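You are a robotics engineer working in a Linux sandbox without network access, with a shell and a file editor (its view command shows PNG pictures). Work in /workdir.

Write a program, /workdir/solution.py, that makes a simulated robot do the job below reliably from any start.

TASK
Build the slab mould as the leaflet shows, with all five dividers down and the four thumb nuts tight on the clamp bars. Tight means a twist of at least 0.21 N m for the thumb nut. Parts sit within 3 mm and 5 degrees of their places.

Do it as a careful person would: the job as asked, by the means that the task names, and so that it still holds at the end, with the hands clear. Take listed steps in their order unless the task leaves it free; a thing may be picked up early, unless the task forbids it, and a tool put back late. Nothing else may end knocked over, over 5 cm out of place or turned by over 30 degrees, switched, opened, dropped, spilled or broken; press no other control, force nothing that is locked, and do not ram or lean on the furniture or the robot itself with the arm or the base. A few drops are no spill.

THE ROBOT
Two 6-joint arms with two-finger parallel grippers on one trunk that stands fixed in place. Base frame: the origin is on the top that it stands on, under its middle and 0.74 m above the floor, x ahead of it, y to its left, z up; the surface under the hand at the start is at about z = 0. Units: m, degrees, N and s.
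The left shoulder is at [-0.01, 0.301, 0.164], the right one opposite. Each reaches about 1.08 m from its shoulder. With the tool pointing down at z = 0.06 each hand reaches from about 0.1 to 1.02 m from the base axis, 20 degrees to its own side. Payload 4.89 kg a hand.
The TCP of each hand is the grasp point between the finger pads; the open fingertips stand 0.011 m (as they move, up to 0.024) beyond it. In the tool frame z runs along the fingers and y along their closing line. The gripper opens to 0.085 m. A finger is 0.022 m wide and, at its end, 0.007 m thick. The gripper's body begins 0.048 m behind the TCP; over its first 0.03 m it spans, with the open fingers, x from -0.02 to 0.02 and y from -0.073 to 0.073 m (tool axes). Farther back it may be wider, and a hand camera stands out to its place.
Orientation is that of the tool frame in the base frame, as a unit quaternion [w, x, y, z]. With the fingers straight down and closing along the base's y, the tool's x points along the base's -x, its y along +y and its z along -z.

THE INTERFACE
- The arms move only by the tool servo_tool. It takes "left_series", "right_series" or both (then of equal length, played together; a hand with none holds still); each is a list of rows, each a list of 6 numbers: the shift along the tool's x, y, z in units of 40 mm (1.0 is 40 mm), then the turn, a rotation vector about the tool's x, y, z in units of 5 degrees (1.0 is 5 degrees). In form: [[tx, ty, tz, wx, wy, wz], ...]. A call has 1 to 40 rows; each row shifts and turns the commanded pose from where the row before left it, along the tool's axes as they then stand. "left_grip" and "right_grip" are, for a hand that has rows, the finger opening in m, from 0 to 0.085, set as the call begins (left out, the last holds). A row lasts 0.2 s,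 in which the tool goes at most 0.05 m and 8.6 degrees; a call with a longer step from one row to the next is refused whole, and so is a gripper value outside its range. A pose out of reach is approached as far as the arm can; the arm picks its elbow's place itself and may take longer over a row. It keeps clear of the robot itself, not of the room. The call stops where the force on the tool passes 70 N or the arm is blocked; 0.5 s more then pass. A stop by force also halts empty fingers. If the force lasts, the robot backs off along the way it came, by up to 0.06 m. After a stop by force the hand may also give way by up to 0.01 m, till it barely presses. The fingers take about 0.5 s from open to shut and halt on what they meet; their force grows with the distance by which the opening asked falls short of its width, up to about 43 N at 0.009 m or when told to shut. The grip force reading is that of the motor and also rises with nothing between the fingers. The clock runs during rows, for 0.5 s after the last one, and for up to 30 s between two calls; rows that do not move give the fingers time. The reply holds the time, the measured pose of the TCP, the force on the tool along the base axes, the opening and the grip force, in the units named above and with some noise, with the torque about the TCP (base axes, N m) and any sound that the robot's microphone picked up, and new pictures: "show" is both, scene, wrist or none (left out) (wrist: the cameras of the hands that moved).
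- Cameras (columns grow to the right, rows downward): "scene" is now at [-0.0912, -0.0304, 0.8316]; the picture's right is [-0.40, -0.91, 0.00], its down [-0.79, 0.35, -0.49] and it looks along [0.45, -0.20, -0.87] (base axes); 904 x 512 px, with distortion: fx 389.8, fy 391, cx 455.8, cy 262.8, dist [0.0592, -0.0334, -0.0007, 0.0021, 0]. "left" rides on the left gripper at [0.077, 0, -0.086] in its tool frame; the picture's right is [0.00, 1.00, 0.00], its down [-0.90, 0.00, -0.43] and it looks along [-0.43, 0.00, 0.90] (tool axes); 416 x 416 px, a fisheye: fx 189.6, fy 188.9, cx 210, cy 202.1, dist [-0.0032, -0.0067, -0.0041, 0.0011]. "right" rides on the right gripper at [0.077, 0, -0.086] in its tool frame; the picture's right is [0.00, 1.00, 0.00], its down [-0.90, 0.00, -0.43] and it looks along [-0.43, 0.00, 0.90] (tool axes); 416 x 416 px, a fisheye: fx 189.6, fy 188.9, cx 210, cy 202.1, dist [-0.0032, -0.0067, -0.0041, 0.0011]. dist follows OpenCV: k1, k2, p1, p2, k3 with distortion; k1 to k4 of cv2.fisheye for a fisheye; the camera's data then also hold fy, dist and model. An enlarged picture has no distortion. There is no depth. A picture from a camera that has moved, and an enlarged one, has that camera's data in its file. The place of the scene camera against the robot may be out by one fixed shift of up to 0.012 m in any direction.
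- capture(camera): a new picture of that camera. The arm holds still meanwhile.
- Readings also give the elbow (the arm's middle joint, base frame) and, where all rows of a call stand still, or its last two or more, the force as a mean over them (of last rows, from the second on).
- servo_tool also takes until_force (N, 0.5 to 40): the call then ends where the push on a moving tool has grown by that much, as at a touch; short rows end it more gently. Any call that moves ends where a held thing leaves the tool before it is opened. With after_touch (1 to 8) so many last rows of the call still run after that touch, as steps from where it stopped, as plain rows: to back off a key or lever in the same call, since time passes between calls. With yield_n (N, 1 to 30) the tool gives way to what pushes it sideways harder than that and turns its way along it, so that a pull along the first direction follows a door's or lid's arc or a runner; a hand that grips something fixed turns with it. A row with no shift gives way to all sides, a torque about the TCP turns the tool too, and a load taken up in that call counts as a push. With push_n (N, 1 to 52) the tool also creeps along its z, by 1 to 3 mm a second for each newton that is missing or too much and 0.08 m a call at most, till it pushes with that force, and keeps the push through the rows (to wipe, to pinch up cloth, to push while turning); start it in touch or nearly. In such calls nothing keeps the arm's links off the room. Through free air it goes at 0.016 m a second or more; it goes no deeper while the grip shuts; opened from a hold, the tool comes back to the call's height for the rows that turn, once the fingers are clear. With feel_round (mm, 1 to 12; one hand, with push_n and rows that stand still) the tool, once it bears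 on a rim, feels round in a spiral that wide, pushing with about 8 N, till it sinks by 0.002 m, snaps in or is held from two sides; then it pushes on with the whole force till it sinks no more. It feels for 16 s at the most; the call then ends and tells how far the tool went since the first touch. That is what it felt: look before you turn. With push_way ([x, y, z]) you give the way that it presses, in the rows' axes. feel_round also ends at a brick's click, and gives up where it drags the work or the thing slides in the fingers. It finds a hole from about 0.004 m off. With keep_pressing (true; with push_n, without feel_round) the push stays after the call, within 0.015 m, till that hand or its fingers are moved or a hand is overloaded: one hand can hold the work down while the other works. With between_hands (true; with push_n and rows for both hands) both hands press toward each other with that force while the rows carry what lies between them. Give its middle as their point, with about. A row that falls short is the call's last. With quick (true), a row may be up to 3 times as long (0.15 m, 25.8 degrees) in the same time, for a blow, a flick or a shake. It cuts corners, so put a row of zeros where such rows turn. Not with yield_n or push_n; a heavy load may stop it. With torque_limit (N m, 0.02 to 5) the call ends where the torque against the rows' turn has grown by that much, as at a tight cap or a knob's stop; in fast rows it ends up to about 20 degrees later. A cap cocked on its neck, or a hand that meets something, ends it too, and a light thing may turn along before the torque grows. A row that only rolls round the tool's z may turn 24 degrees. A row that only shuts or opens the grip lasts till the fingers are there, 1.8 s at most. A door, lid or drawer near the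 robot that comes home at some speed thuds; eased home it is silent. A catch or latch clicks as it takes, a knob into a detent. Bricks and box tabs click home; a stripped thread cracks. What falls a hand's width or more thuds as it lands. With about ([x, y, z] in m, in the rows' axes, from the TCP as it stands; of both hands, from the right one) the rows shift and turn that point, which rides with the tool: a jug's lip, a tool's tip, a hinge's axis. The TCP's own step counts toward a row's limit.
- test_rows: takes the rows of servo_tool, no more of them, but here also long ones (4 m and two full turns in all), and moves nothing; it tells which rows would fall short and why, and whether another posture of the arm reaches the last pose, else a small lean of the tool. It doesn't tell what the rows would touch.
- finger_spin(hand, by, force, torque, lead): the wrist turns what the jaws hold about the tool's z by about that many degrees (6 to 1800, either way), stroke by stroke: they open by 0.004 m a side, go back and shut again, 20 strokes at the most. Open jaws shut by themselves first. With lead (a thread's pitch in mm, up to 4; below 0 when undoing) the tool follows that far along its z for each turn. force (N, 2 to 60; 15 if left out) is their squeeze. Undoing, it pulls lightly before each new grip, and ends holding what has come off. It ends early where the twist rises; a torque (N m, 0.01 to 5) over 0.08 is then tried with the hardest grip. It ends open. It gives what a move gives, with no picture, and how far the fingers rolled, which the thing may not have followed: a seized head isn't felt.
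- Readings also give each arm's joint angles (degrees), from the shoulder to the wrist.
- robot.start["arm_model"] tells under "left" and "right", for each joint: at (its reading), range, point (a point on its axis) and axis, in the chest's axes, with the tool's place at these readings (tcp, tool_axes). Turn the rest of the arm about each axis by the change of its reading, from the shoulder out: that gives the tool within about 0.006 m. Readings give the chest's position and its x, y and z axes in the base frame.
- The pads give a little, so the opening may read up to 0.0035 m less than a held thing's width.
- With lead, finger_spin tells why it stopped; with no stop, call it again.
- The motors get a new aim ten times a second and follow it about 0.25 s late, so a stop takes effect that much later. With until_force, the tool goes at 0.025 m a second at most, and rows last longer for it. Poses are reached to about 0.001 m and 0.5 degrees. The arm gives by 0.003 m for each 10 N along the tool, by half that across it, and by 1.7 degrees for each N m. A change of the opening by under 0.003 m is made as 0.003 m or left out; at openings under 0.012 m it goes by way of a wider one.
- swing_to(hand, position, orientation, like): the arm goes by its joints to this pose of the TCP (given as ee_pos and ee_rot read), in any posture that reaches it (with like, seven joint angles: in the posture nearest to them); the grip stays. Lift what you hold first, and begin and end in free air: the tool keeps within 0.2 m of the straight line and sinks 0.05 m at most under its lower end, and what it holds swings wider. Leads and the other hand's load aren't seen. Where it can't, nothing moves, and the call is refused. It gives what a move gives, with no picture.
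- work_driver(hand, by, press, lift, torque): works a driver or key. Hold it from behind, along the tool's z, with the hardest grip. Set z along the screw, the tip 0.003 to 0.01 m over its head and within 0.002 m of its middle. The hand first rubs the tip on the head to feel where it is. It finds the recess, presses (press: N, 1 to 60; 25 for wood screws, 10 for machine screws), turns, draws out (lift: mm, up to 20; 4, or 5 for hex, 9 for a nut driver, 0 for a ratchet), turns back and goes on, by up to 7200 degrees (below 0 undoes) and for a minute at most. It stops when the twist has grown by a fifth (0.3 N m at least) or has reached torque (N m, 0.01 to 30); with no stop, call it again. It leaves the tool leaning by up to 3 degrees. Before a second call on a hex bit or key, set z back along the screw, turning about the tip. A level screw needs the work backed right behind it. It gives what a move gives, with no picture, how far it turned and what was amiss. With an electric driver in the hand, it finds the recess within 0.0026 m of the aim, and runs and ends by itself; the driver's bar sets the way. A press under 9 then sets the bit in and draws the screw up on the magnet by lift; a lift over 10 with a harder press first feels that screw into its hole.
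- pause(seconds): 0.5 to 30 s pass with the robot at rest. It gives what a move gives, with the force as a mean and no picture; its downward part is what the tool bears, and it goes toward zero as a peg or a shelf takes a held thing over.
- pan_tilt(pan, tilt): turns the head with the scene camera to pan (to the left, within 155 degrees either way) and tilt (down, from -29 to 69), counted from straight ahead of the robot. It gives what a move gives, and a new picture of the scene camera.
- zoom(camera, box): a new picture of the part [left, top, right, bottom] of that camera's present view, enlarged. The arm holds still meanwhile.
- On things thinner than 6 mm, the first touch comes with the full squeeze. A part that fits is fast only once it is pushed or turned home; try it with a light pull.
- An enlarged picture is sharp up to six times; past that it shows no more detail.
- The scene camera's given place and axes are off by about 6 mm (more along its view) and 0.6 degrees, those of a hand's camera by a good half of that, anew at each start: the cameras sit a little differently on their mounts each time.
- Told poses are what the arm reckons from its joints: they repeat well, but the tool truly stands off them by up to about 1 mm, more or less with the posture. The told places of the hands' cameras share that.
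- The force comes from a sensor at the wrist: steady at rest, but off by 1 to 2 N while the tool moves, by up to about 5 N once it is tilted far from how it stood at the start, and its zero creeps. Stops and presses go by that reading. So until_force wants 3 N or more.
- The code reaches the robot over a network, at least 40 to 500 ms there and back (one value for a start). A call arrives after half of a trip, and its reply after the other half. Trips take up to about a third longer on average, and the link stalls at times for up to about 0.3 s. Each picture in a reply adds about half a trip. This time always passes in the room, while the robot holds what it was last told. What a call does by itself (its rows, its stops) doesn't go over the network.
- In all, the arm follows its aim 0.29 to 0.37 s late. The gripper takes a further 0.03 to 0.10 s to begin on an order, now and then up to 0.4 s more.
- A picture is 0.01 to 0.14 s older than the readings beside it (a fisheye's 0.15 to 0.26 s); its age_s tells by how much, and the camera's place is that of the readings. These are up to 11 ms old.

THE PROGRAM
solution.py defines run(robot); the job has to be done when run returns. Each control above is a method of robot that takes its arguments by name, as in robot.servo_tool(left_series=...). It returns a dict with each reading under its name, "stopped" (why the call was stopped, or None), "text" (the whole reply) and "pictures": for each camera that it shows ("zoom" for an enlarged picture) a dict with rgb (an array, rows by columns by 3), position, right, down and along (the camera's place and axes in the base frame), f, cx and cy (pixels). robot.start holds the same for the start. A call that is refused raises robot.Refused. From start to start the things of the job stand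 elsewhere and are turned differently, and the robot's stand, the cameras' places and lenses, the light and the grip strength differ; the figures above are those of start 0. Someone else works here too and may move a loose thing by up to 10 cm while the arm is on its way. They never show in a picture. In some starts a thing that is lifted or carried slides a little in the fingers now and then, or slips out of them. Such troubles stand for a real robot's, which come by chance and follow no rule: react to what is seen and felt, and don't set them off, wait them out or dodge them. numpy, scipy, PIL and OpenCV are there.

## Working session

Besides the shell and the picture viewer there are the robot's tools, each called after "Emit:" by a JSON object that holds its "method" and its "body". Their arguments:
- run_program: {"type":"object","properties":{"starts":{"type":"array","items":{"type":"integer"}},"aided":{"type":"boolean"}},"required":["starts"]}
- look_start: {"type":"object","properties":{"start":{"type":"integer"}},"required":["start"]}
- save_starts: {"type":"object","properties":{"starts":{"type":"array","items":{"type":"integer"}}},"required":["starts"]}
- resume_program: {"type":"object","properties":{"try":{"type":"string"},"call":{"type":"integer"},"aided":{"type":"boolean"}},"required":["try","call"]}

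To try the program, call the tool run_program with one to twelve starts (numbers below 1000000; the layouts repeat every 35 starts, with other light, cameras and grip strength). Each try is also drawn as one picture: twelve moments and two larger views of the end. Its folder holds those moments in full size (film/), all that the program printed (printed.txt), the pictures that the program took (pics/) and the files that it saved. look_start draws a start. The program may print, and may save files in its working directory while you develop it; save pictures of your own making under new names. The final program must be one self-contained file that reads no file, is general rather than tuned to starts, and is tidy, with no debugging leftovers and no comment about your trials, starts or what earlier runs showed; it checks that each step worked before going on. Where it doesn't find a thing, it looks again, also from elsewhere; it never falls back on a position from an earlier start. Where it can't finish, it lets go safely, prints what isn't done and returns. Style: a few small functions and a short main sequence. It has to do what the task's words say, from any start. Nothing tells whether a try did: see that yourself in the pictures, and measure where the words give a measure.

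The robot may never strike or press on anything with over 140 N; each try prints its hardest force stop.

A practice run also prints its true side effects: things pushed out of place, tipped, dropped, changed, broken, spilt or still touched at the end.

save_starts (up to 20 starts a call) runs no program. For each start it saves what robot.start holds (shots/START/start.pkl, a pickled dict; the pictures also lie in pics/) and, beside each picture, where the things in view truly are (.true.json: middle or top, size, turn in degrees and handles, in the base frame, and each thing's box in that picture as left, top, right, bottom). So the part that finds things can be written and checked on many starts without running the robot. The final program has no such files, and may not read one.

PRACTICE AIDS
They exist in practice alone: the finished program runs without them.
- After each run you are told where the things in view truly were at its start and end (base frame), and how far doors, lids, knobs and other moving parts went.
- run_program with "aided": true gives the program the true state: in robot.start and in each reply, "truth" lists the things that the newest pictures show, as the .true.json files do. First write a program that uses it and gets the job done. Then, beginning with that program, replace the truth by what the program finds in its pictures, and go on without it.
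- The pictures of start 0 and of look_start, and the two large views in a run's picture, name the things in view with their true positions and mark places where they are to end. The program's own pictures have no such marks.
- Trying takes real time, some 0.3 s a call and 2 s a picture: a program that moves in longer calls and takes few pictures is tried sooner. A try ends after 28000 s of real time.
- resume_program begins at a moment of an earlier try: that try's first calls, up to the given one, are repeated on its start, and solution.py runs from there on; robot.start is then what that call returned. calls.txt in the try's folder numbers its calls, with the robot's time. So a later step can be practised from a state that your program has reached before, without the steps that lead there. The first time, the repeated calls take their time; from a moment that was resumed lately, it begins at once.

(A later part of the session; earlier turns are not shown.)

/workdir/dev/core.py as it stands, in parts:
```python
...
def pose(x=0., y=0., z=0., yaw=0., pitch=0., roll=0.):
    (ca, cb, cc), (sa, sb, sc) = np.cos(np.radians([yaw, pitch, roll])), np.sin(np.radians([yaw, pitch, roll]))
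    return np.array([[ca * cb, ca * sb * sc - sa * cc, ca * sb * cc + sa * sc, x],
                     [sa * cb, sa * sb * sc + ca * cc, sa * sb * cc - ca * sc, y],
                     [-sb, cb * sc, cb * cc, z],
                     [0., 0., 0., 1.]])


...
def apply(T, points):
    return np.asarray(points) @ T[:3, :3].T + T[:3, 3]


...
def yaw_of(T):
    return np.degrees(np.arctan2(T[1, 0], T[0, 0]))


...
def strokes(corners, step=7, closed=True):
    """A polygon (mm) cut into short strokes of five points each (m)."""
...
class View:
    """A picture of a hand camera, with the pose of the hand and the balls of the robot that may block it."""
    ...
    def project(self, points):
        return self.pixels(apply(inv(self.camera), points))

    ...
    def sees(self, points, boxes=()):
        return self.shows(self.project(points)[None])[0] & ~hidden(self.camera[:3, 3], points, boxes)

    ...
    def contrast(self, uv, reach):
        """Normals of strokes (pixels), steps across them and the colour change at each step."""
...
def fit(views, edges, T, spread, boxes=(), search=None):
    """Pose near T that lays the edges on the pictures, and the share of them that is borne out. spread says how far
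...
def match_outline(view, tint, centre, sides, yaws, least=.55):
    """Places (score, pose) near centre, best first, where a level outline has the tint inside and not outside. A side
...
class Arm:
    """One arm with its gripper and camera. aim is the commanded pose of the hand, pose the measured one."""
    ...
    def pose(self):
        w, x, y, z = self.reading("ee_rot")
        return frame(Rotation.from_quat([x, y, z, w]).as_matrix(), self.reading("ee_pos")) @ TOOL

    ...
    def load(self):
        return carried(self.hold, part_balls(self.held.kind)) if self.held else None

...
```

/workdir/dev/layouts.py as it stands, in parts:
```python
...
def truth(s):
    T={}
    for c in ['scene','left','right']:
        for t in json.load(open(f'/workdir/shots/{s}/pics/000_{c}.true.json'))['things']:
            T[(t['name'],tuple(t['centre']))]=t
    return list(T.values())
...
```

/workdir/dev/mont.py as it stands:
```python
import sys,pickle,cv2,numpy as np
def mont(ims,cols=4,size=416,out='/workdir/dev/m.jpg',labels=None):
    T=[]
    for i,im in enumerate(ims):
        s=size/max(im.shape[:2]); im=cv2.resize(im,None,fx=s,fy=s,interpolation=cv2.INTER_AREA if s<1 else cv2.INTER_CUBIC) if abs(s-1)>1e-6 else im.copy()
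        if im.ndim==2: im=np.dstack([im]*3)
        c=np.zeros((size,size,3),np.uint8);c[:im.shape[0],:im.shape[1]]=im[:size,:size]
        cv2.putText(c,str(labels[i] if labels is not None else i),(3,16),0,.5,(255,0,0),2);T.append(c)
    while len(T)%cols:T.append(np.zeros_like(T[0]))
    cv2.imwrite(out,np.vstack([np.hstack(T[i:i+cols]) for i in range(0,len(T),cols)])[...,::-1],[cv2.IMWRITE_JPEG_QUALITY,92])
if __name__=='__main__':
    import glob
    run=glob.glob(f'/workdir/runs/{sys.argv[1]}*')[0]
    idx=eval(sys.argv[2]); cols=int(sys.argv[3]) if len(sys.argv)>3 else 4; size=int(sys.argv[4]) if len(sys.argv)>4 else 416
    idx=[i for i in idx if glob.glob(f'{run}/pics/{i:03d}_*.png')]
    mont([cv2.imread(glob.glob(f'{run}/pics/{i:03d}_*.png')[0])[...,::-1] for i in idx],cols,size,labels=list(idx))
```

```bash
cd /workdir && cat dev/p1.py dev/d0.py dev/layouts.py dev/v0.py; ls runs; ls shots/0 start0/pics
```

```text
def e6(T): 
    return np.r_[T[:3,3]*1e3,Rotation.from_matrix(T[:3,:3]).as_euler('ZYX',degrees=True)].round(2)
FLAT=dict(x=.01,y=.01,yaw=3)
def upright(T): return pose(*T[:3,3],yaw_of(T))
def travel(a,G,z=.21,**k):
    A=a.aim; y0,y1=yaw_of(A),yaw_of(G)
    P=[pose(*A[:2,3],max(z,A[2,3]),y0),pose(*(A[:2,3]+G[:2,3])/2,max(z,G[2,3]),(y0+y1)/2),pose(*G[:2,3],max(z,G[2,3]),y1),G]
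    return a.move(*P,rest=2,**k)
def run(robot):
    rd=dict(robot.start); L,R=Arm(robot,'left',rd),Arm(robot,'right',rd)
    K={'slab mould base':BASE,'side board':SIDE,'end board':END,'long divider':LONG,'cross divider':CROSS,'clamp bar':BAR,'thumb nut':NUT}
    parts=[Part(K[t['name']],pose(*t['centre'][:2],.006 if 'divider' in t['name'] else 0,t['yaw'])) for t in robot.start['truth'] if t['name'] in K]
    base=[p for p in parts if p.kind is BASE][0]
    park={L:pose(.33,.45,.3),R:pose(.36,-.43,.3)}
    seen={}
    travel(L,park[L])
    for a in (R,L):
        V=[]
        for yaw,z,d in((-90,.2,(.05,.05)),(0,.15,(0,-.04)),(90,.22,(.08,.03))):
            travel(a,pose(*base.pose[:2,3],z,yaw)@pose(*d),z=.15);V.append(a.look())
        for it in range(2):
            looks=[(v,lambda x,v=v,E=BASE.edges[v.sees(apply(base.pose,BASE.edges[:,2]),[p.kind.box(p.pose) for p in parts])]:apply(inv(v.camera@pose(*x[:6]))@base.pose@pose(x[6],x[7],0,x[8]),E)) for v in V]
            x,g=refine(looks,[.004]*3+[.4]*3+[.005,.005,2],(8,5,3,2) if it==0 else (2,2))
            a.mount=a.mount@pose(*x[:6]);base.pose=base.pose@pose(x[6],x[7],0,x[8])
        print('mount',a.side,e6(a.mount),e6(base.pose),g.mean())
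        if a is R: travel(a,park[a])
    P=PLATE*MM
    jobs=[(L,SIDE,pose(0,-.097,P),STUD_TOP),(L,SIDE,pose(0,.097,P,180),STUD_TOP),(L,END,pose(-.123,0,P,-90),P+.05),(L,END,pose(.123,0,P,90),P+.05)]
    jobs+=[(R,LONG,pose(0,y,P),P+.05) for y in(-.028,.028)]+[(R,CROSS,pose(x,0,P,90),P+.05) for x in(0,-.0585,.0585)]+[(R,BAR,pose(x,0,P+.05,90),STUD_TOP) for x in(-.123,.123)]
    st=sorted(STUDS,key=lambda s:apply(base.pose,[s[0]*MM,s[1]*MM,0])[1])
    jobs+=[(a,NUT,pose(s[0]*MM,s[1]*MM,P+.062),STUD_TOP) for a,s in zip((R,R),st)]
    last=L
    for a,kind,seat,entry in jobs:
        if a is not last: travel(last,park[last]);last=a
        p=min([p for p in parts if p.kind is kind and p.seat is None and (kind is not NUT or p.pose[1,3]<base.pose[1,3])],key=lambda p:abs(p.pose[1,3]-base.pose[1,3]))
        print('=====',kind.name,e6(p.pose))
        others=lambda:[q.kind.box(q.pose) for q in parts if q is not p]
        gz=max(kind.height,TIP+.003)
        if kind is NUT: p.pose=pose(*p.pose[:3,3])
        G=pose(0,0,gz,0 if abs(yaw_of(p.pose))<90 else 180)
        if kind is LONG: G=G@pose(.02)
        travel(a,raised(p.pose@G,.085),grip=kind.width+.03)
        v=a.look()
        F=[fit([v],kind.edges,p.pose@pose(yaw=f),FLAT,others(),dict(x=.008,y=.008,yaw=0 if kind is NUT else 3)) for f in (0,180)]
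        print('seen',e6(inv(p.pose)@F[0][0]),F[0][1],F[1][1]); p.pose=F[0][0]
        a.move(raised(p.pose@G,.03),grip=kind.width+.014)
        a.move(p.pose@G,until_force=6); a.look()
        a.grip(0); v=a.look()
        def inhand(v,H):
            T,s=fit([v],kind.edges,v.hand@H,dict(x=.003,y=.001,z=.003,yaw=.01 if kind is NUT else .5,pitch=2),[],dict(x=.004,y=.001))
            print('inhand',e6(inv(v.hand)@T),round(s,2)); return inv(v.hand)@T
        H=inv(v.hand)@p.pose; print('expect',e6(H)); H0=H.copy();H=pose(H[0,3],0,H[2,3],-yaw_of(G)); inhand(v,H)
        if kind is NUT: seat=seat@pose(yaw=-yaw_of(base.pose))
        elif kind not in(SIDE,END) and abs(yaw_of(base.pose@seat@G))>90: seat=seat@pose(yaw=180)
        hov=entry+.006-seat[2,3]
        travel(a,raised(base.pose@seat@inv(H),hov))
        for it in range(2):
            v=a.look(); inhand(v,H)
            T,s=fit([v],kind.edges,v.hand@H,dict(x=.003,y=.001,yaw=.01 if kind is NUT else .5),[],dict(x=.004,y=.001));H=inv(v.hand)@T;print('  flat',e6(H),round(s,2))
            bx=others()+[kind.box(T)]
            B,s=fit([v],BASE.edges,base.pose,FLAT,bx);print('base',e6(inv(base.pose)@B),round(s,2));base.pose=B
            for q in parts:
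                if q.seat is not None:
                    Q,s=fit([v],q.kind.edges,B@q.seat,dict(x=.001,y=.001,yaw=.5,z=.002),bx);q.pose=B@q.seat
                    if it: print('    ',q.kind.name,e6(inv(B@q.seat)@Q),round(s,2))
            err=inv(raised(B@seat,hov))@T;print('err',e6(err))
            if it==0: a.move(raised(B@seat,hov)@inv(T)@a.aim,rest=1)
        top=a.aim
        if kind is NUT:
            a.move(raised(top,-.012),until_force=4);a.look()
            a.follow([a.aim]*3,push_n=8,feel_round=3);a.look()
            for i in range(3):
                r=robot.finger_spin(hand=a.side,by=1800,lead=1.25,torque=.26);rd.update(r);a.aim=a.pose;print(r['text'][:500]);a.look()
                if r['stopped']:break
        else:
            for d in [(0,0,0),(0,1,0),(0,-1,0),(1,0,0),(-1,0,0),(0,0,.5),(0,0,-.5)]:
                S=top@pose(d[0]*MM,d[1]*MM,0,d[2])
                if any(d):a.move(S,rest=1)
                a.move(raised(S,-hov-.003),until_force=8)
                left=(a.pose@H)[2,3]-seat[2,3];print('left',d,round(left*1e3,1))
                a.look()
                if left<.003:break
            a.move(raised(a.aim,.0005))
        a.grip(kind.width+.012);p.seat=seat;p.pose=base.pose@seat
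        a.move(raised(a.aim,.09),rest=1);a.look()
    travel(a,park[a])
from core import *
import pickle,time
from layouts import truth
np.set_printoptions(precision=3,suppress=True,linewidth=170)
K={'slab mould base':BASE,'side board':SIDE,'end board':END,'long divider':LONG,'cross divider':CROSS,'clamp bar':BAR,'thumb nut':NUT}
ims=[]
for s in (3,9,16,22,25,26):
    L,S=pickle.load(open(f'../runs/011_start{s}/log.pkl','rb'));rd=dict(S)
    A,B=Arm(None,'right',rd),Arm(None,'left',rd);A.other=B;rd['left_ee_pos']=[.3,.6,.38]
    V=[]
    for l in L:
        if l['box'] is None: rd['right_ee_pos']=l['pos'];V.append(View(l['pic'],A))
    ims.append((V[-1].rgb*(.5+.5*V[-1].clear[...,None])+(~V[-1].clear[...,None])*[60,0,0]).astype(np.uint8))
    t0=time.time();room=find_room(V);print('==',s,[(b[0][:2,3],round(yaw_of(b[0]))) for b in find_room(V)][1:])
    for name,k in K.items():
        T=[t for t in truth(s) if t['name']==name];hit=[[] for t in T];fp=[]
        for v in V:
            for sc,P in spot(v,k,room[:2]):
                d=[norm(P[:2,3]-t['centre'][:2]) for t in T];j=np.argmin(d)
                if d[j]<.012: hit[j].append('%.2f'%sc+('f' if k in(SIDE,END) and abs(wrap(yaw_of(P)-T[j]['yaw']))>90 else ''))
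                else: fp.append((round(float(sc),2),round(float(d[j]),3)))
        print(name[:9],' | '.join(' '.join(h) for h in hit),' FP',sorted(fp)[::-1][:4])
    print(time.time()-t0)
from mont import mont
mont(ims,3)
import json,glob,numpy as np,cv2,pickle
def truth(s):
    T={}
    for c in ['scene','left','right']:
        for t in json.load(open(f'/workdir/shots/{s}/pics/000_{c}.true.json'))['things']:
            T[(t['name'],tuple(t['centre']))]=t
    return list(T.values())
if __name__=='__main__':
    ims=[]
    for s in range(35):
        T=truth(s)
        from collections import Counter
        d=pickle.load(open(f'/workdir/shots/{s}/start.pkl','rb'))
        b=[t for t in T if 'base' in t['name']][0]
        print(s,len(T),b['centre'],b['yaw'],sorted(set((t['name'],tuple(t['size']),t['tilt']) for t in T)) if s==0 else len(set((t['name'],tuple(t['size']),t['tilt']) for t in T+truth(0))),d['left_ee_pos'],d['right_ee_pos'],d['head pan, tilt'],d['chest position'],d['pictures']['scene']['position'])
        im=np.full((240,360,3),255,np.uint8)
        P=lambda x,y:(int(120-y*250),int(225-x*250))
        for t in T:
            c=t['centre'];a=np.radians(t['yaw']);u=np.array([np.cos(a),np.sin(a)]);v=np.array([-u[1],u[0]])
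            pts=[P(*(np.array(c[:2])+i*u*t['size'][0]/2+j*v*t['size'][1]/2)) for i,j in[(1,1),(1,-1),(-1,-1),(-1,1)]]
            col={'sl':(0,0,0),'si':(0,128,255),'en':(0,200,0),'cl':(0,0,160),'lo':(128,128,128),'cr':(255,0,0),'th':(255,0,255)}.get(t['name'][:2],(0,255,255))
            cv2.polylines(im,[np.array(pts)],True,col,1)
        cv2.circle(im,P(.06,.42),18,(0,0,0));cv2.circle(im,P(.06,-.42),18,(0,0,0));cv2.circle(im,P(0,0),3,(0,0,0))
        cv2.putText(im,str(s),(5,20),0,.6,(0,0,0));cv2.rectangle(im,(0,0),(359,239),(200,200,200))
        ims.append(im)
    cv2.imwrite('/workdir/dev/layouts.png',np.vstack([np.hstack(ims[i*5:i*5+5]) for i in range(7)]))
import numpy as np,cv2,pickle,glob
from scipy.spatial.transform import Rotation as Rot
def proj(p,X):
    c=(np.asarray(X)-p['position'])@np.array([p['right'],p['down'],p['along']]).T
    if p.get('model')=='fisheye':
        r=np.hypot(c[...,0],c[...,1])+1e-12;t=np.arctan2(r,c[...,2]);k=p['dist']
        s=t*(1+k[0]*t**2+k[1]*t**4+k[2]*t**6+k[3]*t**8)/r
        s=np.where(t<1.08,s,1e3)
    else:
        s=1/np.maximum(c[...,2],1e-6)
        if p.get('model')=='radial':
            r2=np.minimum((c[...,0]**2+c[...,1]**2)*s*s,2);s=s*(1+p['dist'][0]*r2+p['dist'][1]*r2*r2)
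    return np.stack([p['f']*c[...,0]*s+p['cx'],p.get('fy',p['f'])*c[...,1]*s+p['cy']],-1)
def plane(p,o,u,v,nu,nv):
    X=np.asarray(o)+np.arange(nu)[None,:,None]*np.asarray(u)+np.arange(nv)[:,None,None]*np.asarray(v)
    m=proj(p,X).astype(np.float32)
    return cv2.remap(p['rgb'],m[...,0],m[...,1],cv2.INTER_LINEAR)
def back(p,uv,z):
    d=np.array([p['right'],p['down'],p['along']]).T@[(uv[0]-p['cx'])/p['f'],(uv[1]-p['cy'])/p['f'],1]
    return p['position']+d*(z-p['position'][2])/d[2]
002_start1
004_start0
005_start0
006_start0
007_start0
008_start0
009_start1
010_start26
011_start16
011_start22
011_start25
011_start26
011_start3
011_start9
012_start26
013_start0
013_start14
013_start6
014_start22
015_start7
016_start7
shots/0:
pics
start.pkl

start0/pics:
000_left.json
000_left.png
000_right.json
000_right.png
000_scene.json
000_scene.png
```

View /workdir/start0/pics/000_scene.png

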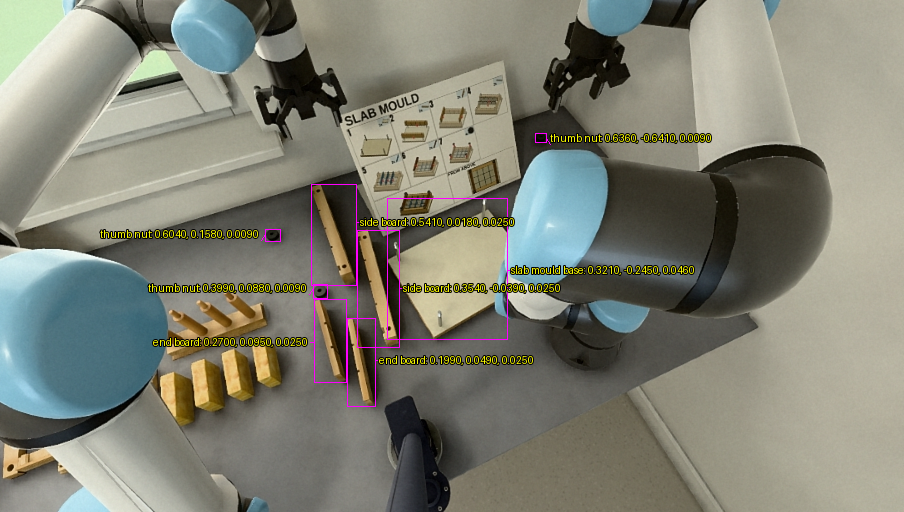

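View /workdir/dev/layouts.png

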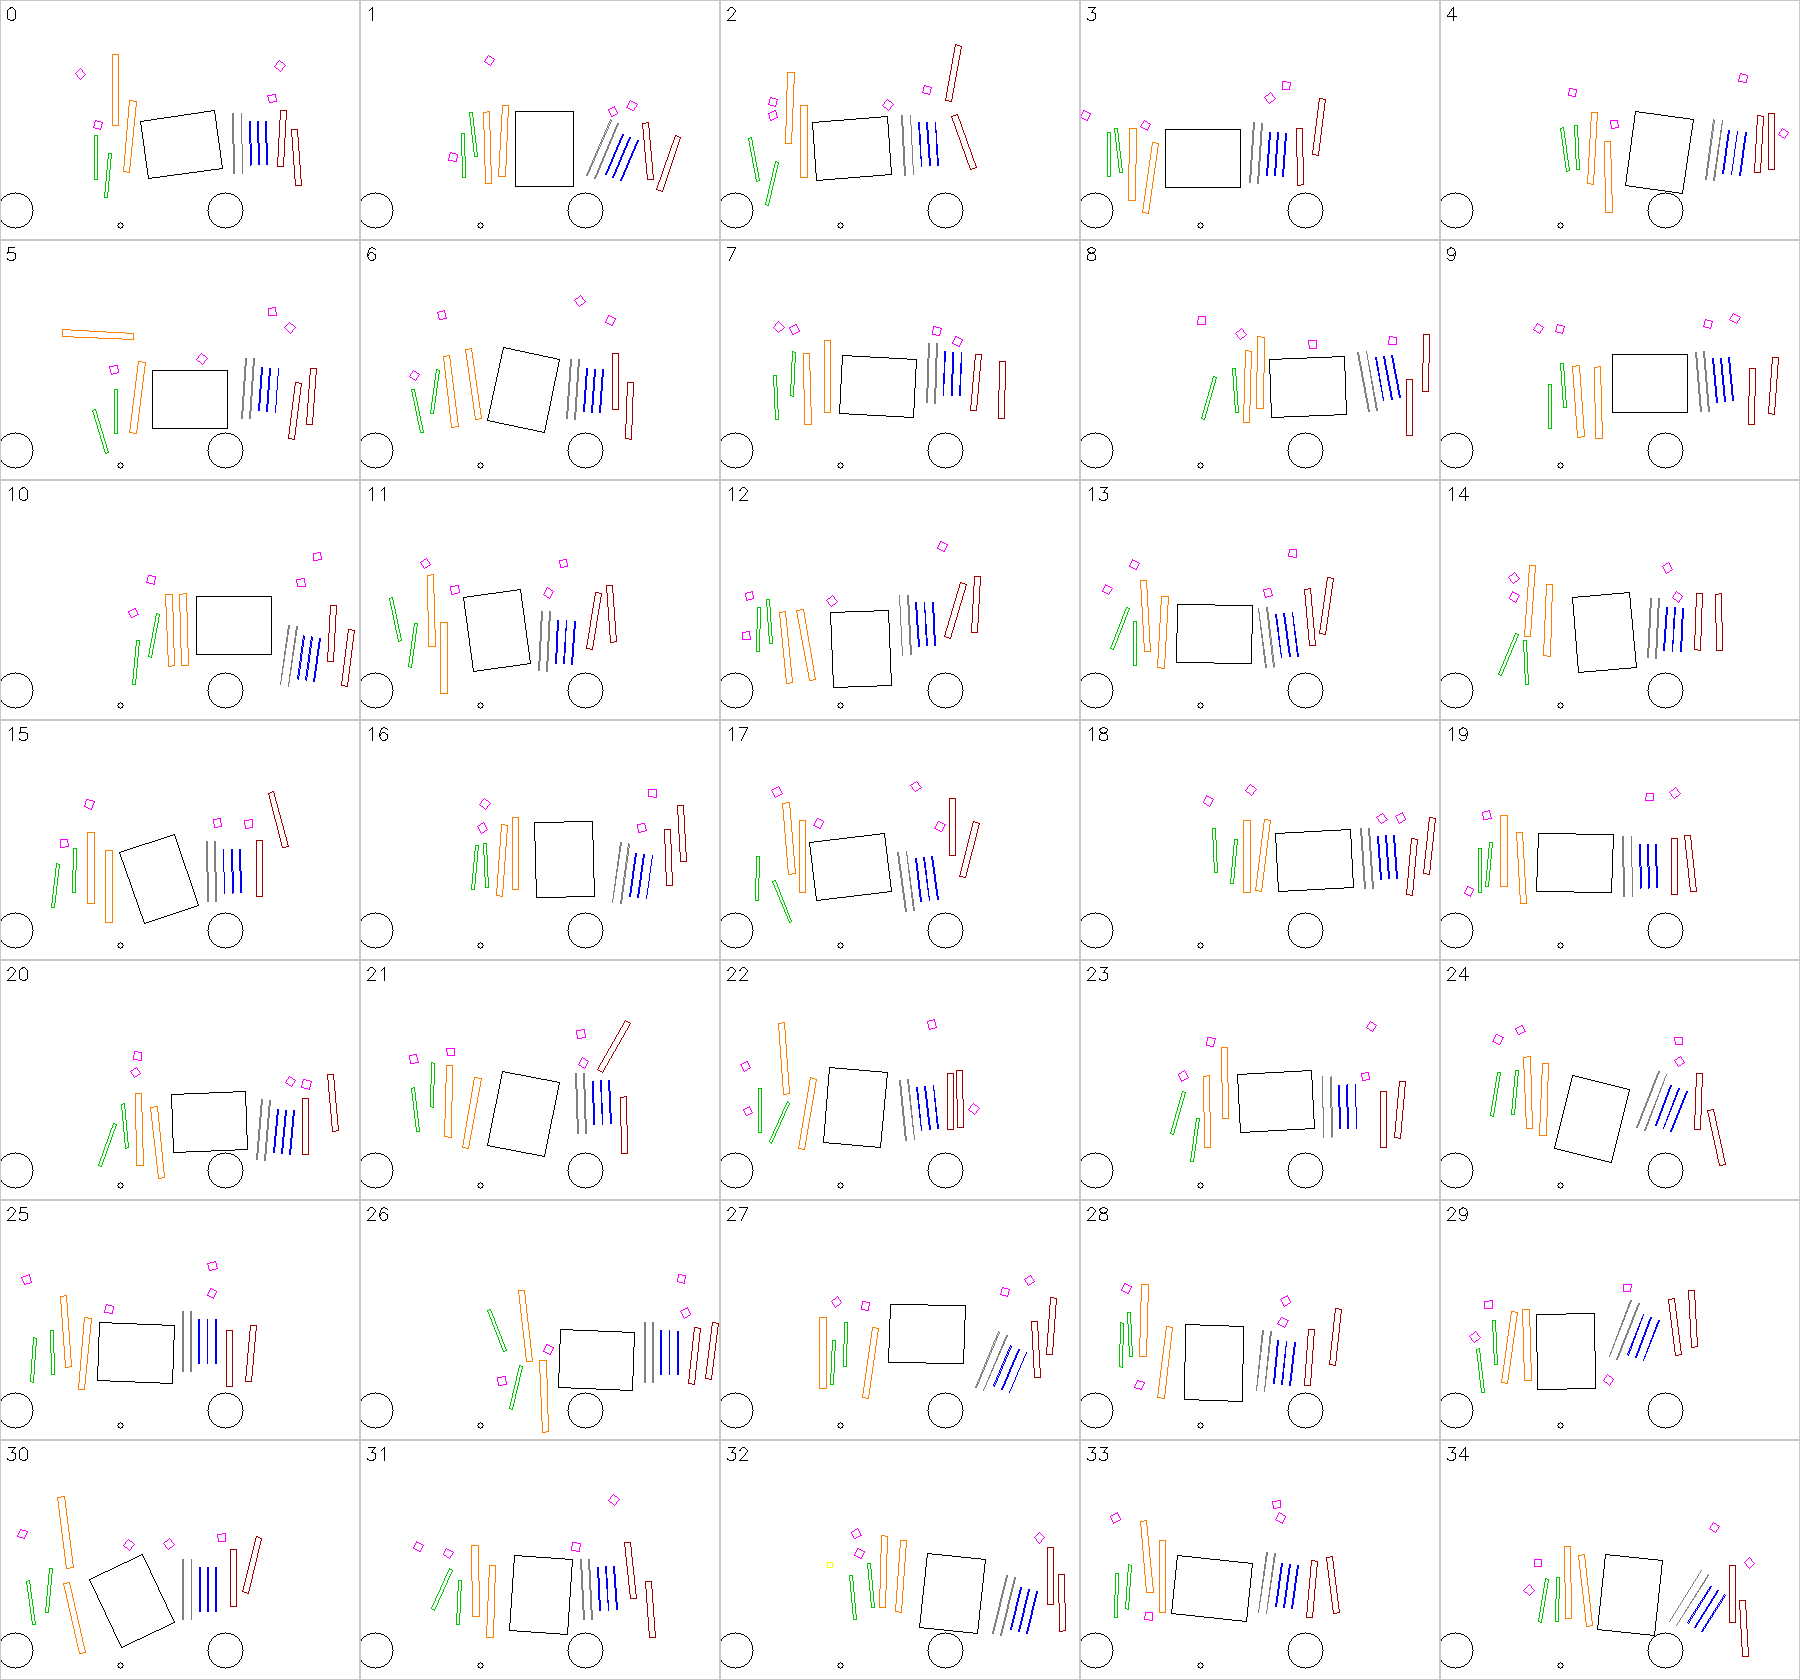

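```bash
cd /workdir && python3 -c "
import pickle
d=pickle.load(open('shots/26/start.pkl','rb'))
for s in ('left','right'):
    m=d['arm_model'][s]
    for k in m: print(s,k,m[k])
print(d['text'][:1500])
"; cat dev/kin.py; grep -l swing_to runs/*/calls.txt; cat runs/012_start26/printed.txt | cut -c1-220 | head -30
```

```text
left at [41.84, 8.79, 0.0, 80.37, 89.1, 89.95, 41.88]
left range [[-170.0, 170.0], [-95.0, 112.0], [0.0, 0.0], [2.0, 164.0], [-66.0, 273.0], [-170.0, 170.0], [-175.0, 175.0]]
left point [[0.06, 0.42, 0.0], [-0.0321, 0.3172, 0.0], [-0.0321, 0.3172, 0.0], [0.1037, 0.3715, 0.42], [0.3957, 0.11, 0.4258], [0.311, 0.0154, 0.4258], [0.3853, -0.0513, 0.3257]]
left axis [[0.0, 0.0, -1.0], [0.6671, 0.745, 0.0], [0.0, 0.0, 0.0], [0.6671, 0.745, 0.0], [-0.6671, -0.745, 0.0], [0.745, -0.6671, -0.001], [0.0013, 0.0, 1.0]]
left slides [False, False, False, False, False, False, False]
left tcp [0.3852, -0.0513, 0.1837]
left tool_axes [[-1.0, -0.0006, 0.0013], [-0.0006, 1.0, 0.0], [-0.0013, 0.0, -1.0]]
right at [-24.1, -44.43, 0.0, 127.86, 83.45, 89.97, -24.24]
right range [[-170.0, 170.0], [-95.0, 112.0], [0.0, 0.0], [2.0, 164.0], [-66.0, 273.0], [-170.0, 170.0], [-175.0, 175.0]]
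right point [[0.06, -0.42, 0.0], [0.1164, -0.294, 0.0], [0.1164, -0.294, 0.0], [-0.2087, -0.2921, 0.3035], [0.1468, -0.4511, 0.3484], [0.1986, -0.3352, 0.3484], [0.29, -0.376, 0.2484]]
right axis [[0.0, 0.0, 1.0], [0.4084, 0.9128, 0.0], [0.0, 0.0, 0.0], [0.4084, 0.9128, 0.0], [-0.4084, -0.9128, 0.0], [-0.9128, 0.4084, -0.0002], [0.0004, 0.0004, -1.0]]
right slides [False, False, False, False, False, False, False]
right tcp [0.29, -0.376, 0.1063]
right tool_axes [[-1.0, -0.0024, -0.0004], [-0.0024, 1.0, 0.0004], [0.0004, 0.0004, -1.0]]
time_s: 0.0
left_ee_pos: [0.3851, -0.0512, 0.3477]
left_ee_rot: [-0.001, -0.001, 1.0, 0.0]
left_wrist_force: [0.0, 0.0, 0.0]
left_moment: [0.0, 0.0, 0.0]
left_gripper_width: 0.0852
left_finger_force: 0.1
left_joint angles: [41.8, 8.8, 0.0, 80.4, 89.1, 89.9, 41.9]
left_elbow: [0.104, 0.372, 0.5842]
right_ee_pos: [0.2903, -0.376, 0.2702]
right_ee_rot: [0.0, -0.002, 1.0, 0.0]
right_wrist_force: [0.0, 0.0, 0.0]
right_moment: [0.0, 0.0, 0.0]
right_gripper_width: 0.0852
right_finger_force: 0.1
right_joint angles: [-24.1, -44.4, 0.0, 127.9, 83.4, 90.0, -24.2]
right_elbow: [-0.2087, -0.2921, 0.4678]
chest position: [-0.0001, 0.0002, 0.164]
chest axes: [[1.0, 0.0004, 0.0], [-0.0004, 1.0, 0.0], [0.0, 0.0, 1.0]]
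head pan, tilt: [-52.6, 59.5]
import numpy as np
from scipy.spatial.transform import Rotation as Rot
J=[0,1,3,4,5,6]
def fk(m,q):
    R=np.eye(3);t=np.zeros(3);ax=[];pt=[]
    for k,j in enumerate(J):
        a=np.array(m['axis'][j]);a=a/np.linalg.norm(a);p=np.array(m['point'][j])
        ax.append(R@a);pt.append(R@p+t)
        Q=Rot.from_rotvec(a*np.radians(q[k]-m['at'][j])).as_matrix()
        t=t+R@(p-Q@p);R=R@Q
    P=R@m['tcp']+t
    Jac=np.array([np.r_[np.cross(a,P-p),a] for a,p in zip(ax,pt)]).T
    return P+[0,0,.164],R@np.array(m['tool_axes']).T,Jac
def ik(m,q,P,R):
    q=np.array(q,float)
    for i in range(20):
        p,r,Jac=fk(m,q)
        q+=np.degrees(np.linalg.solve(Jac,np.r_[P-p,Rot.from_matrix(R@r.T).as_rotvec()]))
    return q
runs/009_start1/calls.txt
left move [0.4  0.2  0.38] err [ 0.2  0.1 -0.5] [-0.11  0.11  0.11] None [0.1, -0.4, 0.2] [0.07, -0.01, 0.0] 0.0852 2.3
left move [0.3  0.6  0.38] err [0.7 0.4 1.3] [-0.19 -0.17 -0.45] None [-0.1, 0.1, 0.0] [0.01, 0.0, 0.02] 0.0852 5.3
right move [ 0.5313 -0.2002  0.36  ] err [ 0.4 -0.3  0.1] [-0.11  0.11  0.23] None [0.2, 0.0, -0.6] [0.0, 0.02, 0.0] 0.0852 7.7
right move [ 0.5721 -0.5103  0.36  ] err [-0.2 -0.8  0. ] [-0.11  0.23 -0.11] None [0.1, 0.0, -0.5] [0.0, 0.0, 0.01] 0.0852 29.9
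right move [ 0.5313 -0.2002  0.36  ] err [0.1 0.  1. ] [ 0.11  0.   -0.11] None [-0.1, 0.1, -0.7] [-0.01, -0.03, 0.0] 0.0852 32.3
right move [ 0.4225 -0.251   0.36  ] err [-0.1  0.1 -1.1] [ 0.34 -0.11 -0.11] None [0.4, 0.2, -0.4] [-0.02, 0.08, 0.0] 0.0852 34.1
right move [ 0.4539 -0.4895  0.36  ] err [-0.2  0.5  0.5] [-0.34  0.11  0.  ] None [0.2, -0.2, -0.4] [0.02, 0.01, 0.0] 0.0852 51.7
right move [ 0.4225 -0.251   0.36  ] err [-1.1  0.4  1.4] [ 0.   -0.23  0.  ] None [-0.1, 0.0, -0.3] [0.0, -0.02, 0.0] 0.0852 53.9
right move [ 0.3319 -0.2932  0.36  ] err [ 0.4 -0.7 -0.1] [0.69 0.11 0.  ] None [0.3, 0.4, -0.4] [-0.05, 0.04, -0.01] 0.0852 55.7
right move [ 0.3589 -0.4461  0.36  ] err [-0.2  0.4 -0.3] [-0.23  0.46  0.11] None [-0.1, -0.2, -0.3] [0.04, -0.02, 0.0] 0.0852 69.3
right move [ 0.3319 -0.2932  0.36  ] err [0.4 0.2 0.4] [ 0.   -0.46  0.  ] None [0.1, 0.1, -0.3] [-0.01, 0.01, 0.01] 0.0852 70.9
right move [ 0.3319 -0.2932  0.16  ] err [-0.6  1.1  0. ] [0.34 0.34 0.  ] None [0.1, 0.1, -0.3] [-0.01, 0.03, -0.01] 0.0852 73.1
right move [ 0.3554 -0.4721  0.16  ] err [ 0.3  0.2 -0.5] [-0.23  0.    0.  ] None [0.2, 0.0, -0.7] [0.01, 0.02, 0.0] 0.0852 88.0
right move [ 0.3319 -0.2932  0.16  ] err [-0.8  0.   1. ] [ 0.   -0.11 -0.11] None [0.0, -0.1, -0.3] [0.04, -0.01, 0.0] 0.0852 89.8
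```

```bash
cd /workdir/dev && cat > d1.py <<'E'
from core import *
import pickle,time
from layouts import truth
np.set_printoptions(precision=3,suppress=True,linewidth=170)
ims=[]
face = strokes([(0, -212.5, 1), (0, 212.5, 1), (95, 212.5, 266), (95, -212.5, 266)], 12)
for s in (3,9,16,22,25,26):
    L,S=pickle.load(open(f'../runs/011_start{s}/log.pkl','rb'));rd=dict(S)
    A,B=Arm(None,'right',rd),Arm(None,'left',rd);A.other=B;rd['left_ee_pos']=[.3,.6,.38]
    V=[]
    for l in L:
        if l['box'] is None: rd['right_ee_pos']=l['pos'];V.append(View(l['pic'],A))
    b=[t for t in truth(s) if 'base' in t['name']][0]['centre']
    front = [(0, 0, 0, 1, .42, .6), (.016, -.2125, 1, 1, .03, .2), (.016, .2125, 1, -1, .03, .2)]
    print('==',s,b)
    for v in V:
        m=match_outline(v,'pale',pose(.5,v.told[1,3]),front,np.arange(-20,21))[:4]
        print(v.hand[:3,3],[('%.2f'%sc,T[:2,3],round(yaw_of(T)),'%.2f'%fit([v],face,T,dict(x=.005,y=.005,yaw=1))[1]) for sc,T in m])
    v=min(V,key=lambda v:abs(v.hand[1,3]-b[1])+v.hand[0,3]);im=v.rgb.copy()
    for sc,T in match_outline(v,'pale',pose(.5,v.told[1,3]),front,np.arange(-20,21))[:1]:
        for u in v.project(apply(T,face[:,2])): cv2.circle(im,tuple(np.int32(u)),1,(255,0,0),-1)
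    ims.append(im)
from mont import mont
mont(ims,3,480)
E
cat ../src/[123]* > core.py; python3 d1.py | sed 's/array//g'
```

```text
== 3 [0.268, -0.013, 0.046]
[ 0.45  -0.343  0.38 ] [('0.80', ([ 0.462, -0.003]), 4, '0.65'), ('0.78', ([0.15 , 0.057]), 0, '0.89'), ('0.72', ([ 0.694, -0.36 ]), -1, '0.97'), ('0.71', ([0.15 , 0.023]), 0, '0.83')]
[ 0.381 -0.183  0.38 ] [('0.83', ([ 0.46 , -0.007]), 4, '0.73'), ('0.78', ([ 0.15 , -0.032]), 0, '0.54'), ('0.69', ([0.449, 0.151]), 5, '0.64'), ('0.67', ([0.456, 0.075]), 4, '0.62')]
[ 0.45  -0.013  0.379] [('0.81', ([ 0.148, -0.049]), 0, '0.59'), ('0.77', ([ 0.458, -0.01 ]), 4, '0.52'), ('0.65', ([0.454, 0.066]), 4, '0.48'), ('0.64', ([ 0.148, -0.071]), 0, '0.59')]
[0.38  0.157 0.379] [('0.85', ([ 0.458, -0.009]), 4, '0.79'), ('0.78', ([0.15 , 0.034]), 0, '0.52'), ('0.72', ([ 0.46 , -0.028]), 5, '0.78'), ('0.63', ([ 0.47 , -0.153]), 4, '0.48')]
== 9 [0.328, -0.359, 0.046]
[ 0.449 -0.69   0.38 ] [('0.80', ([ 0.501, -0.327]), 4, '0.74'), ('0.80', ([ 0.201, -0.293]), 1, '1.00'), ('0.70', ([ 0.202, -0.353]), 1, '0.86'), ('0.66', ([ 0.202, -0.382]), 0, '0.79')]
[ 0.38  -0.529  0.38 ] [('0.81', ([ 0.502, -0.328]), 4, '0.73'), ('0.73', ([ 0.491, -0.17 ]), 5, '0.55'), ('0.72', ([ 0.206, -0.399]), -1, '0.51'), ('0.72', ([ 0.498, -0.246]), 4, '0.59')]
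[ 0.45  -0.358  0.38 ] [('0.84', ([ 0.206, -0.419]), 0, '0.59'), ('0.77', ([ 0.505, -0.341]), 4, '0.65'), ('0.74', ([ 0.206, -0.313]), 0, '0.63'), ('0.70', ([ 0.503, -0.321]), 4, '0.57')]
[ 0.38 -0.19  0.38] [('0.81', ([ 0.505, -0.33 ]), 3, '0.74'), ('0.80', ([ 0.208, -0.314]), 0, '0.47'), ('0.80', ([ 0.206, -0.396]), 0, '0.52'), ('0.78', ([ 0.206, -0.426]), 0, '0.56')]
[ 0.451 -0.029  0.38 ] [('0.79', ([ 0.504, -0.334]), 3, '0.69'), ('0.78', ([ 0.208, -0.432]), 0, '0.98'), ('0.71', ([ 0.208, -0.372]), 0, '0.74'), ('0.71', ([ 0.208, -0.41 ]), 0, '0.89')]
[0.38  0.121 0.38 ] [('0.60', ([0.74 , 0.121]), 0, '0.89'), ('0.55', ([0.308, 0.171]), 0, '0.34')]
== 16 [0.343, -0.338, 0.046]
[ 0.449 -0.668  0.38 ] [('0.80', ([ 0.521, -0.402]), 2, '0.79'), ('0.74', ([ 0.516, -0.316]), 3, '0.67'), ('0.72', ([ 0.185, -0.242]), -1, '0.92'), ('0.66', ([ 0.182, -0.32 ]), 2, '0.63')]
[ 0.38  -0.509  0.381] [('0.82', ([ 0.518, -0.406]), 2, '0.75'), ('0.65', ([ 0.517, -0.25 ]), 2, '0.46'), ('0.64', ([ 0.52 , -0.387]), 0, '0.70'), ('0.58', ([ 0.519, -0.308]), 2, '0.57')]
[ 0.45  -0.338  0.38 ] [('0.80', ([ 0.518, -0.403]), 2, '0.74'), ('0.67', ([ 0.186, -0.433]), 1, '0.45'), ('0.66', ([ 0.516, -0.335]), 3, '0.50'), ('0.59', ([ 0.513, -0.26 ]), 4, '0.62')]
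[ 0.38  -0.169  0.378] [('0.80', ([ 0.52 , -0.407]), 2, '0.72'), ('0.73', ([ 0.523, -0.551]), 1, '0.46'), ('0.62', ([ 0.522, -0.571]), 0, '0.41'), ('0.60', ([ 0.52 , -0.427]), 3, '0.69')]
[ 0.45  -0.008  0.379] [('0.80', ([ 0.517, -0.406]), 1, '0.89'), ('0.68', ([ 0.19 , -0.449]), 4, '0.73'), ('0.67', ([ 0.736, -0.031]), -1, '0.97'), ('0.63', ([ 0.522, -0.426]), 3, '0.65')]
[0.38  0.141 0.381] [('0.71', ([0.405, 0.56 ]), -1, '0.53'), ('0.69', ([0.736, 0.142]), -1, '0.86'), ('0.62', ([0.38 , 0.076]), 0, '0.45'), ('0.60', ([0.405, 0.532]), -1, '0.56')]
== 22 [0.31, -0.061, 0.046]
[ 0.449 -0.391  0.38 ] [('0.80', ([ 0.522, -0.095]), -2, '0.82'), ('0.73', ([ 0.525, -0.005]), -1, '0.67'), ('0.69', ([0.162, 0.06 ]), -5, '0.90'), ('0.63', ([0.526, 0.014]), -2, '0.62')]
[ 0.38  -0.231  0.38 ] [('0.81', ([ 0.523, -0.098]), -2, '0.79'), ('0.63', ([ 0.526, -0.018]), -1, '0.65'), ('0.61', ([ 0.525, -0.075]), -4, '0.80'), ('0.57', ([0.529, 0.06 ]), -1, '0.52')]
[ 0.449 -0.06   0.38 ] [('0.76', ([ 0.523, -0.09 ]), -2, '0.73'), ('0.73', ([ 0.521, -0.111]), -1, '0.72'), ('0.69', ([ 0.525, -0.026]), -2, '0.71'), ('0.67', ([0.16 , 0.047]), -5, '0.41')]
[0.38  0.109 0.381] [('0.88', ([ 0.525, -0.098]), -2, '0.75'), ('0.73', ([ 0.518, -0.243]), -3, '0.40'), ('0.68', ([ 0.526, -0.   ]), -2, '0.56'), ('0.67', ([0.163, 0.042]), -5, '0.47')]
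[0.449 0.269 0.378] [('0.80', ([ 0.523, -0.101]), -2, '0.78'), ('0.61', ([ 0.524, -0.122]), 0, '0.75'), ('0.61', ([ 0.524, -0.14 ]), 0, '0.59'), ('0.61', ([ 0.155, -0.146]), -1, '0.94')]
== 25 [0.289, -0.064, 0.046]
[ 0.449 -0.394  0.38 ] [('0.80', ([ 0.526, -0.038]), -2, '0.74'), ('0.78', ([0.171, 0.008]), -1, '0.70'), ('0.73', ([ 0.738, -0.371]), 0, '0.93'), ('0.70', ([ 0.738, -0.416]), -1, '0.97')]
[ 0.38  -0.234  0.38 ] [('0.87', ([ 0.525, -0.036]), -2, '0.73'), ('0.72', ([0.532, 0.12 ]), -2, '0.55'), ('0.69', ([0.53 , 0.044]), -2, '0.49'), ('0.64', ([0.531, 0.08 ]), -2, '0.62')]
[ 0.45  -0.064  0.379] [('0.83', ([ 0.525, -0.04 ]), -2, '0.74'), ('0.62', ([ 0.17 , -0.117]), -2, '0.52'), ('0.62', ([ 0.171, -0.087]), -2, '0.46'), ('0.61', ([0.173, 0.001]), -1, '0.49')]
[0.379 0.106 0.38 ] [('0.91', ([ 0.524, -0.041]), -3, '0.68'), ('0.65', ([ 0.17 , -0.121]), -3, '0.62'), ('0.65', ([ 0.525, -0.06 ]), -1, '0.72'), ('0.65', ([ 0.171, -0.087]), -3, '0.61')]
[0.449 0.266 0.38 ] [('0.80', ([ 0.524, -0.041]), -3, '0.85'), ('0.79', ([ 0.17 , -0.125]), -2, '0.84'), ('0.68', ([0.736, 0.292]), 0, '0.92'), ('0.66', ([ 0.168, -0.099]), -3, '0.81')]
== 26 [0.259, -0.466, 0.046]
[ 0.304 -0.411  0.28 ] [('0.81', ([ 0.472, -0.493]), 0, '0.81'), ('0.64', ([ 0.471, -0.344]), 1, '0.62'), ('0.64', ([ 0.473, -0.471]), -1, '0.88'), ('0.64', ([ 0.47 , -0.421]), 0, '0.72')]
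[ 0.306 -0.416  0.282] [('0.82', ([ 0.472, -0.492]), 0, '0.78'), ('0.71', ([ 0.474, -0.51 ]), 1, '0.74'), ('0.68', ([ 0.47 , -0.424]), 1, '0.75'), ('0.65', ([ 0.47 , -0.404]), 1, '0.74')]
[ 0.45  -0.465  0.379] [('0.78', ([ 0.47 , -0.493]), 0, '0.49'), ('0.75', ([ 0.471, -0.422]), 1, '0.46'), ('0.70', ([ 0.473, -0.512]), 1, '0.47'), ('0.69', ([ 0.472, -0.403]), 0, '0.50')]
[ 0.381 -0.296  0.38 ] [('0.86', ([ 0.472, -0.495]), 0, '0.73'), ('0.71', ([ 0.474, -0.641]), 0, '0.49'), ('0.68', ([ 0.472, -0.425]), 0, '0.47'), ('0.64', ([ 0.472, -0.405]), 0, '0.53')]
[ 0.449 -0.136  0.379] [('0.80', ([ 0.47 , -0.496]), 0, '0.60'), ('0.70', ([ 0.696, -0.156]), 0, '0.97'), ('0.65', ([ 0.696, -0.122]), 0, '1.00'), ('0.65', ([ 0.146, -0.532]), -2, '0.85')]
[0.38  0.014 0.381] [('0.73', ([ 0.694, -0.006]), 0, '0.97'), ('0.61', ([0.694, 0.028]), 0, '0.97'), ('0.55', ([0.365, 0.438]), -4, '0.45')]
```

View /workdir/dev/m.jpg

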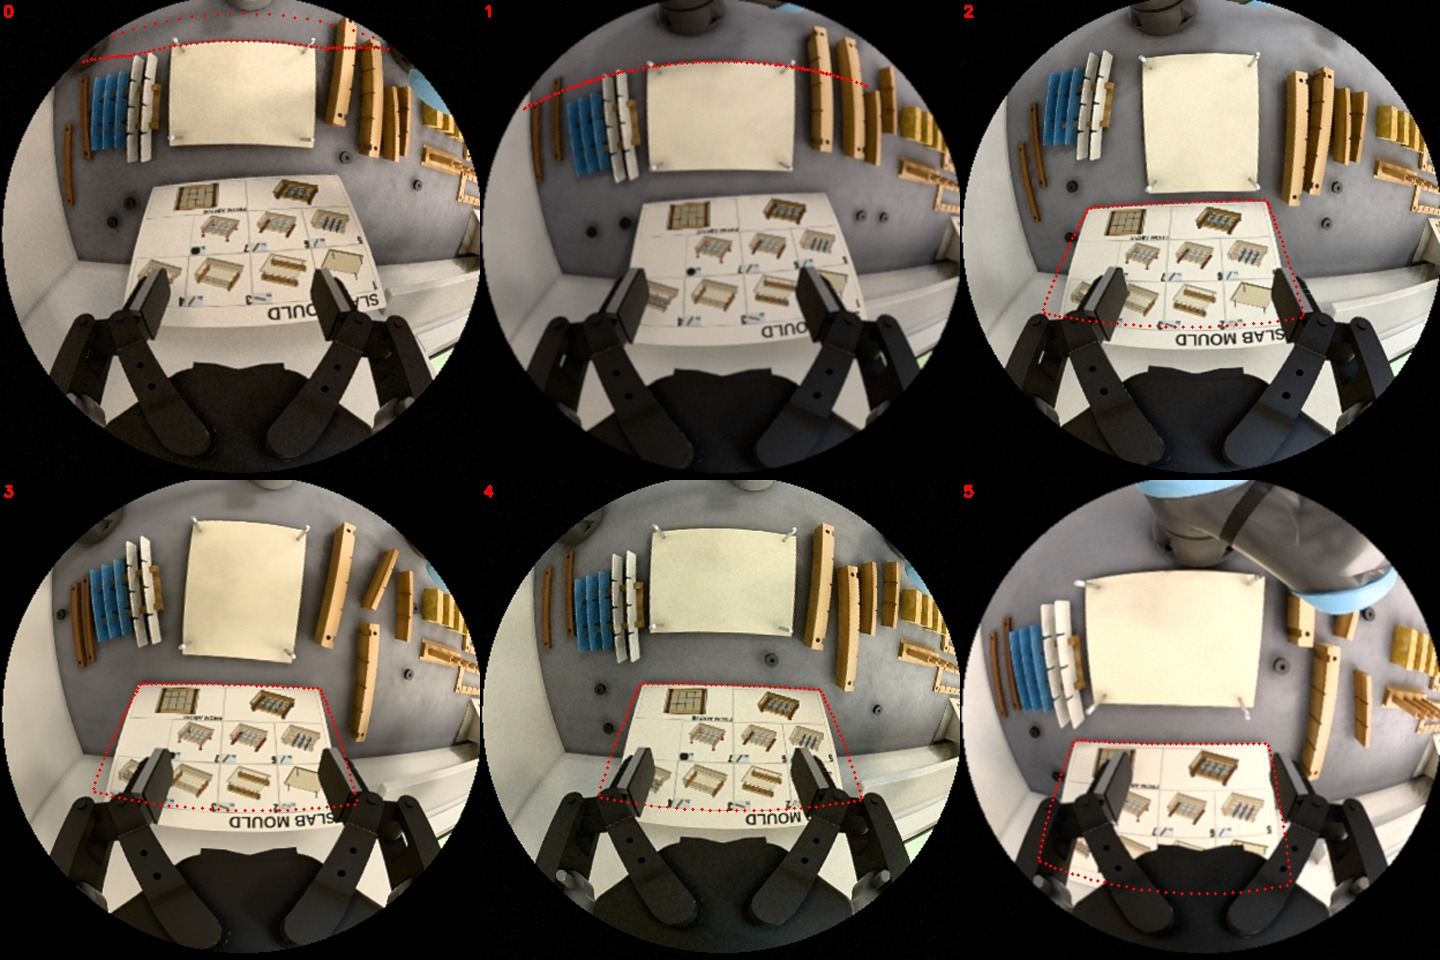

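```bash
cd /workdir/dev && cat > d1.py <<'E'
from core import *
import pickle,time
from layouts import truth
np.set_printoptions(precision=3,suppress=True,linewidth=170)
ims=[]
P={3:(.459,-.008,4),9:(.503,-.329,3.6),16:(.519,-.405,2),22:(.523,-.098,-2),25:(.525,-.04,-2.4),26:(.472,-.494,0)}
for s in (9,16,22,25):
    L,S=pickle.load(open(f'../runs/011_start{s}/log.pkl','rb'));rd=dict(S)
    A,B=Arm(None,'right',rd),Arm(None,'left',rd);A.other=B;rd['left_ee_pos']=[.3,.6,.38]
    V=[]
    for l in L:
        if l['box'] is None: rd['right_ee_pos']=l['pos'];V.append(View(l['pic'],A))
    T=pose(P[s][0],P[s][1],0,P[s][2]);R=[]
    for d in range(70,170,4):
        for h in range(220,320,4):
            face = strokes([(0, 212.5, 1), (d, 212.5, h), (d, -212.5, h),(0, -212.5, 1)], 15,False);sc=[]
            for v in V:
                E=apply(T,face);E=E[v.sees(E[:,2])]
                if len(E)>2: c=v.contrast(v.project(E),1)[2].max(1);sc+=list(c/(c+25))
            R.append((np.mean(sc),d,h))
    R.sort(reverse=True);print(s,np.array(R[:4]).tolist())
    _,d,h=R[0];face = strokes([(0, 212.5, 1), (d, 212.5, h), (d, -212.5, h),(0, -212.5, 1)], 15)
    for v in (V[0],V[-1]):
        im=v.rgb.copy()
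        for u in v.project(apply(T,face[:,2])): cv2.circle(im,tuple(np.int32(u)),1,(255,0,0),-1)
        ims.append(im)
from mont import mont
mont(ims,4,380)
E
python3 d1.py | sed 's/array//g'
```

```text
9 [[0.6144297122955322, 150.0, 264.0], [0.6137235760688782, 150.0, 268.0], [0.6135982275009155, 154.0, 264.0], [0.612293541431427, 154.0, 260.0]]
16 [[0.7007692456245422, 158.0, 256.0], [0.6991135478019714, 150.0, 264.0], [0.695919930934906, 158.0, 260.0], [0.6959072351455688, 154.0, 260.0]]
22 [[0.7219696044921875, 150.0, 264.0], [0.7219480872154236, 146.0, 264.0], [0.7172499895095825, 146.0, 268.0], [0.7169148325920105, 142.0, 268.0]]
25 [[0.6904234290122986, 162.0, 248.0], [0.6875110864639282, 158.0, 252.0], [0.6830744743347168, 162.0, 252.0], [0.681240439414978, 150.0, 256.0]]
```

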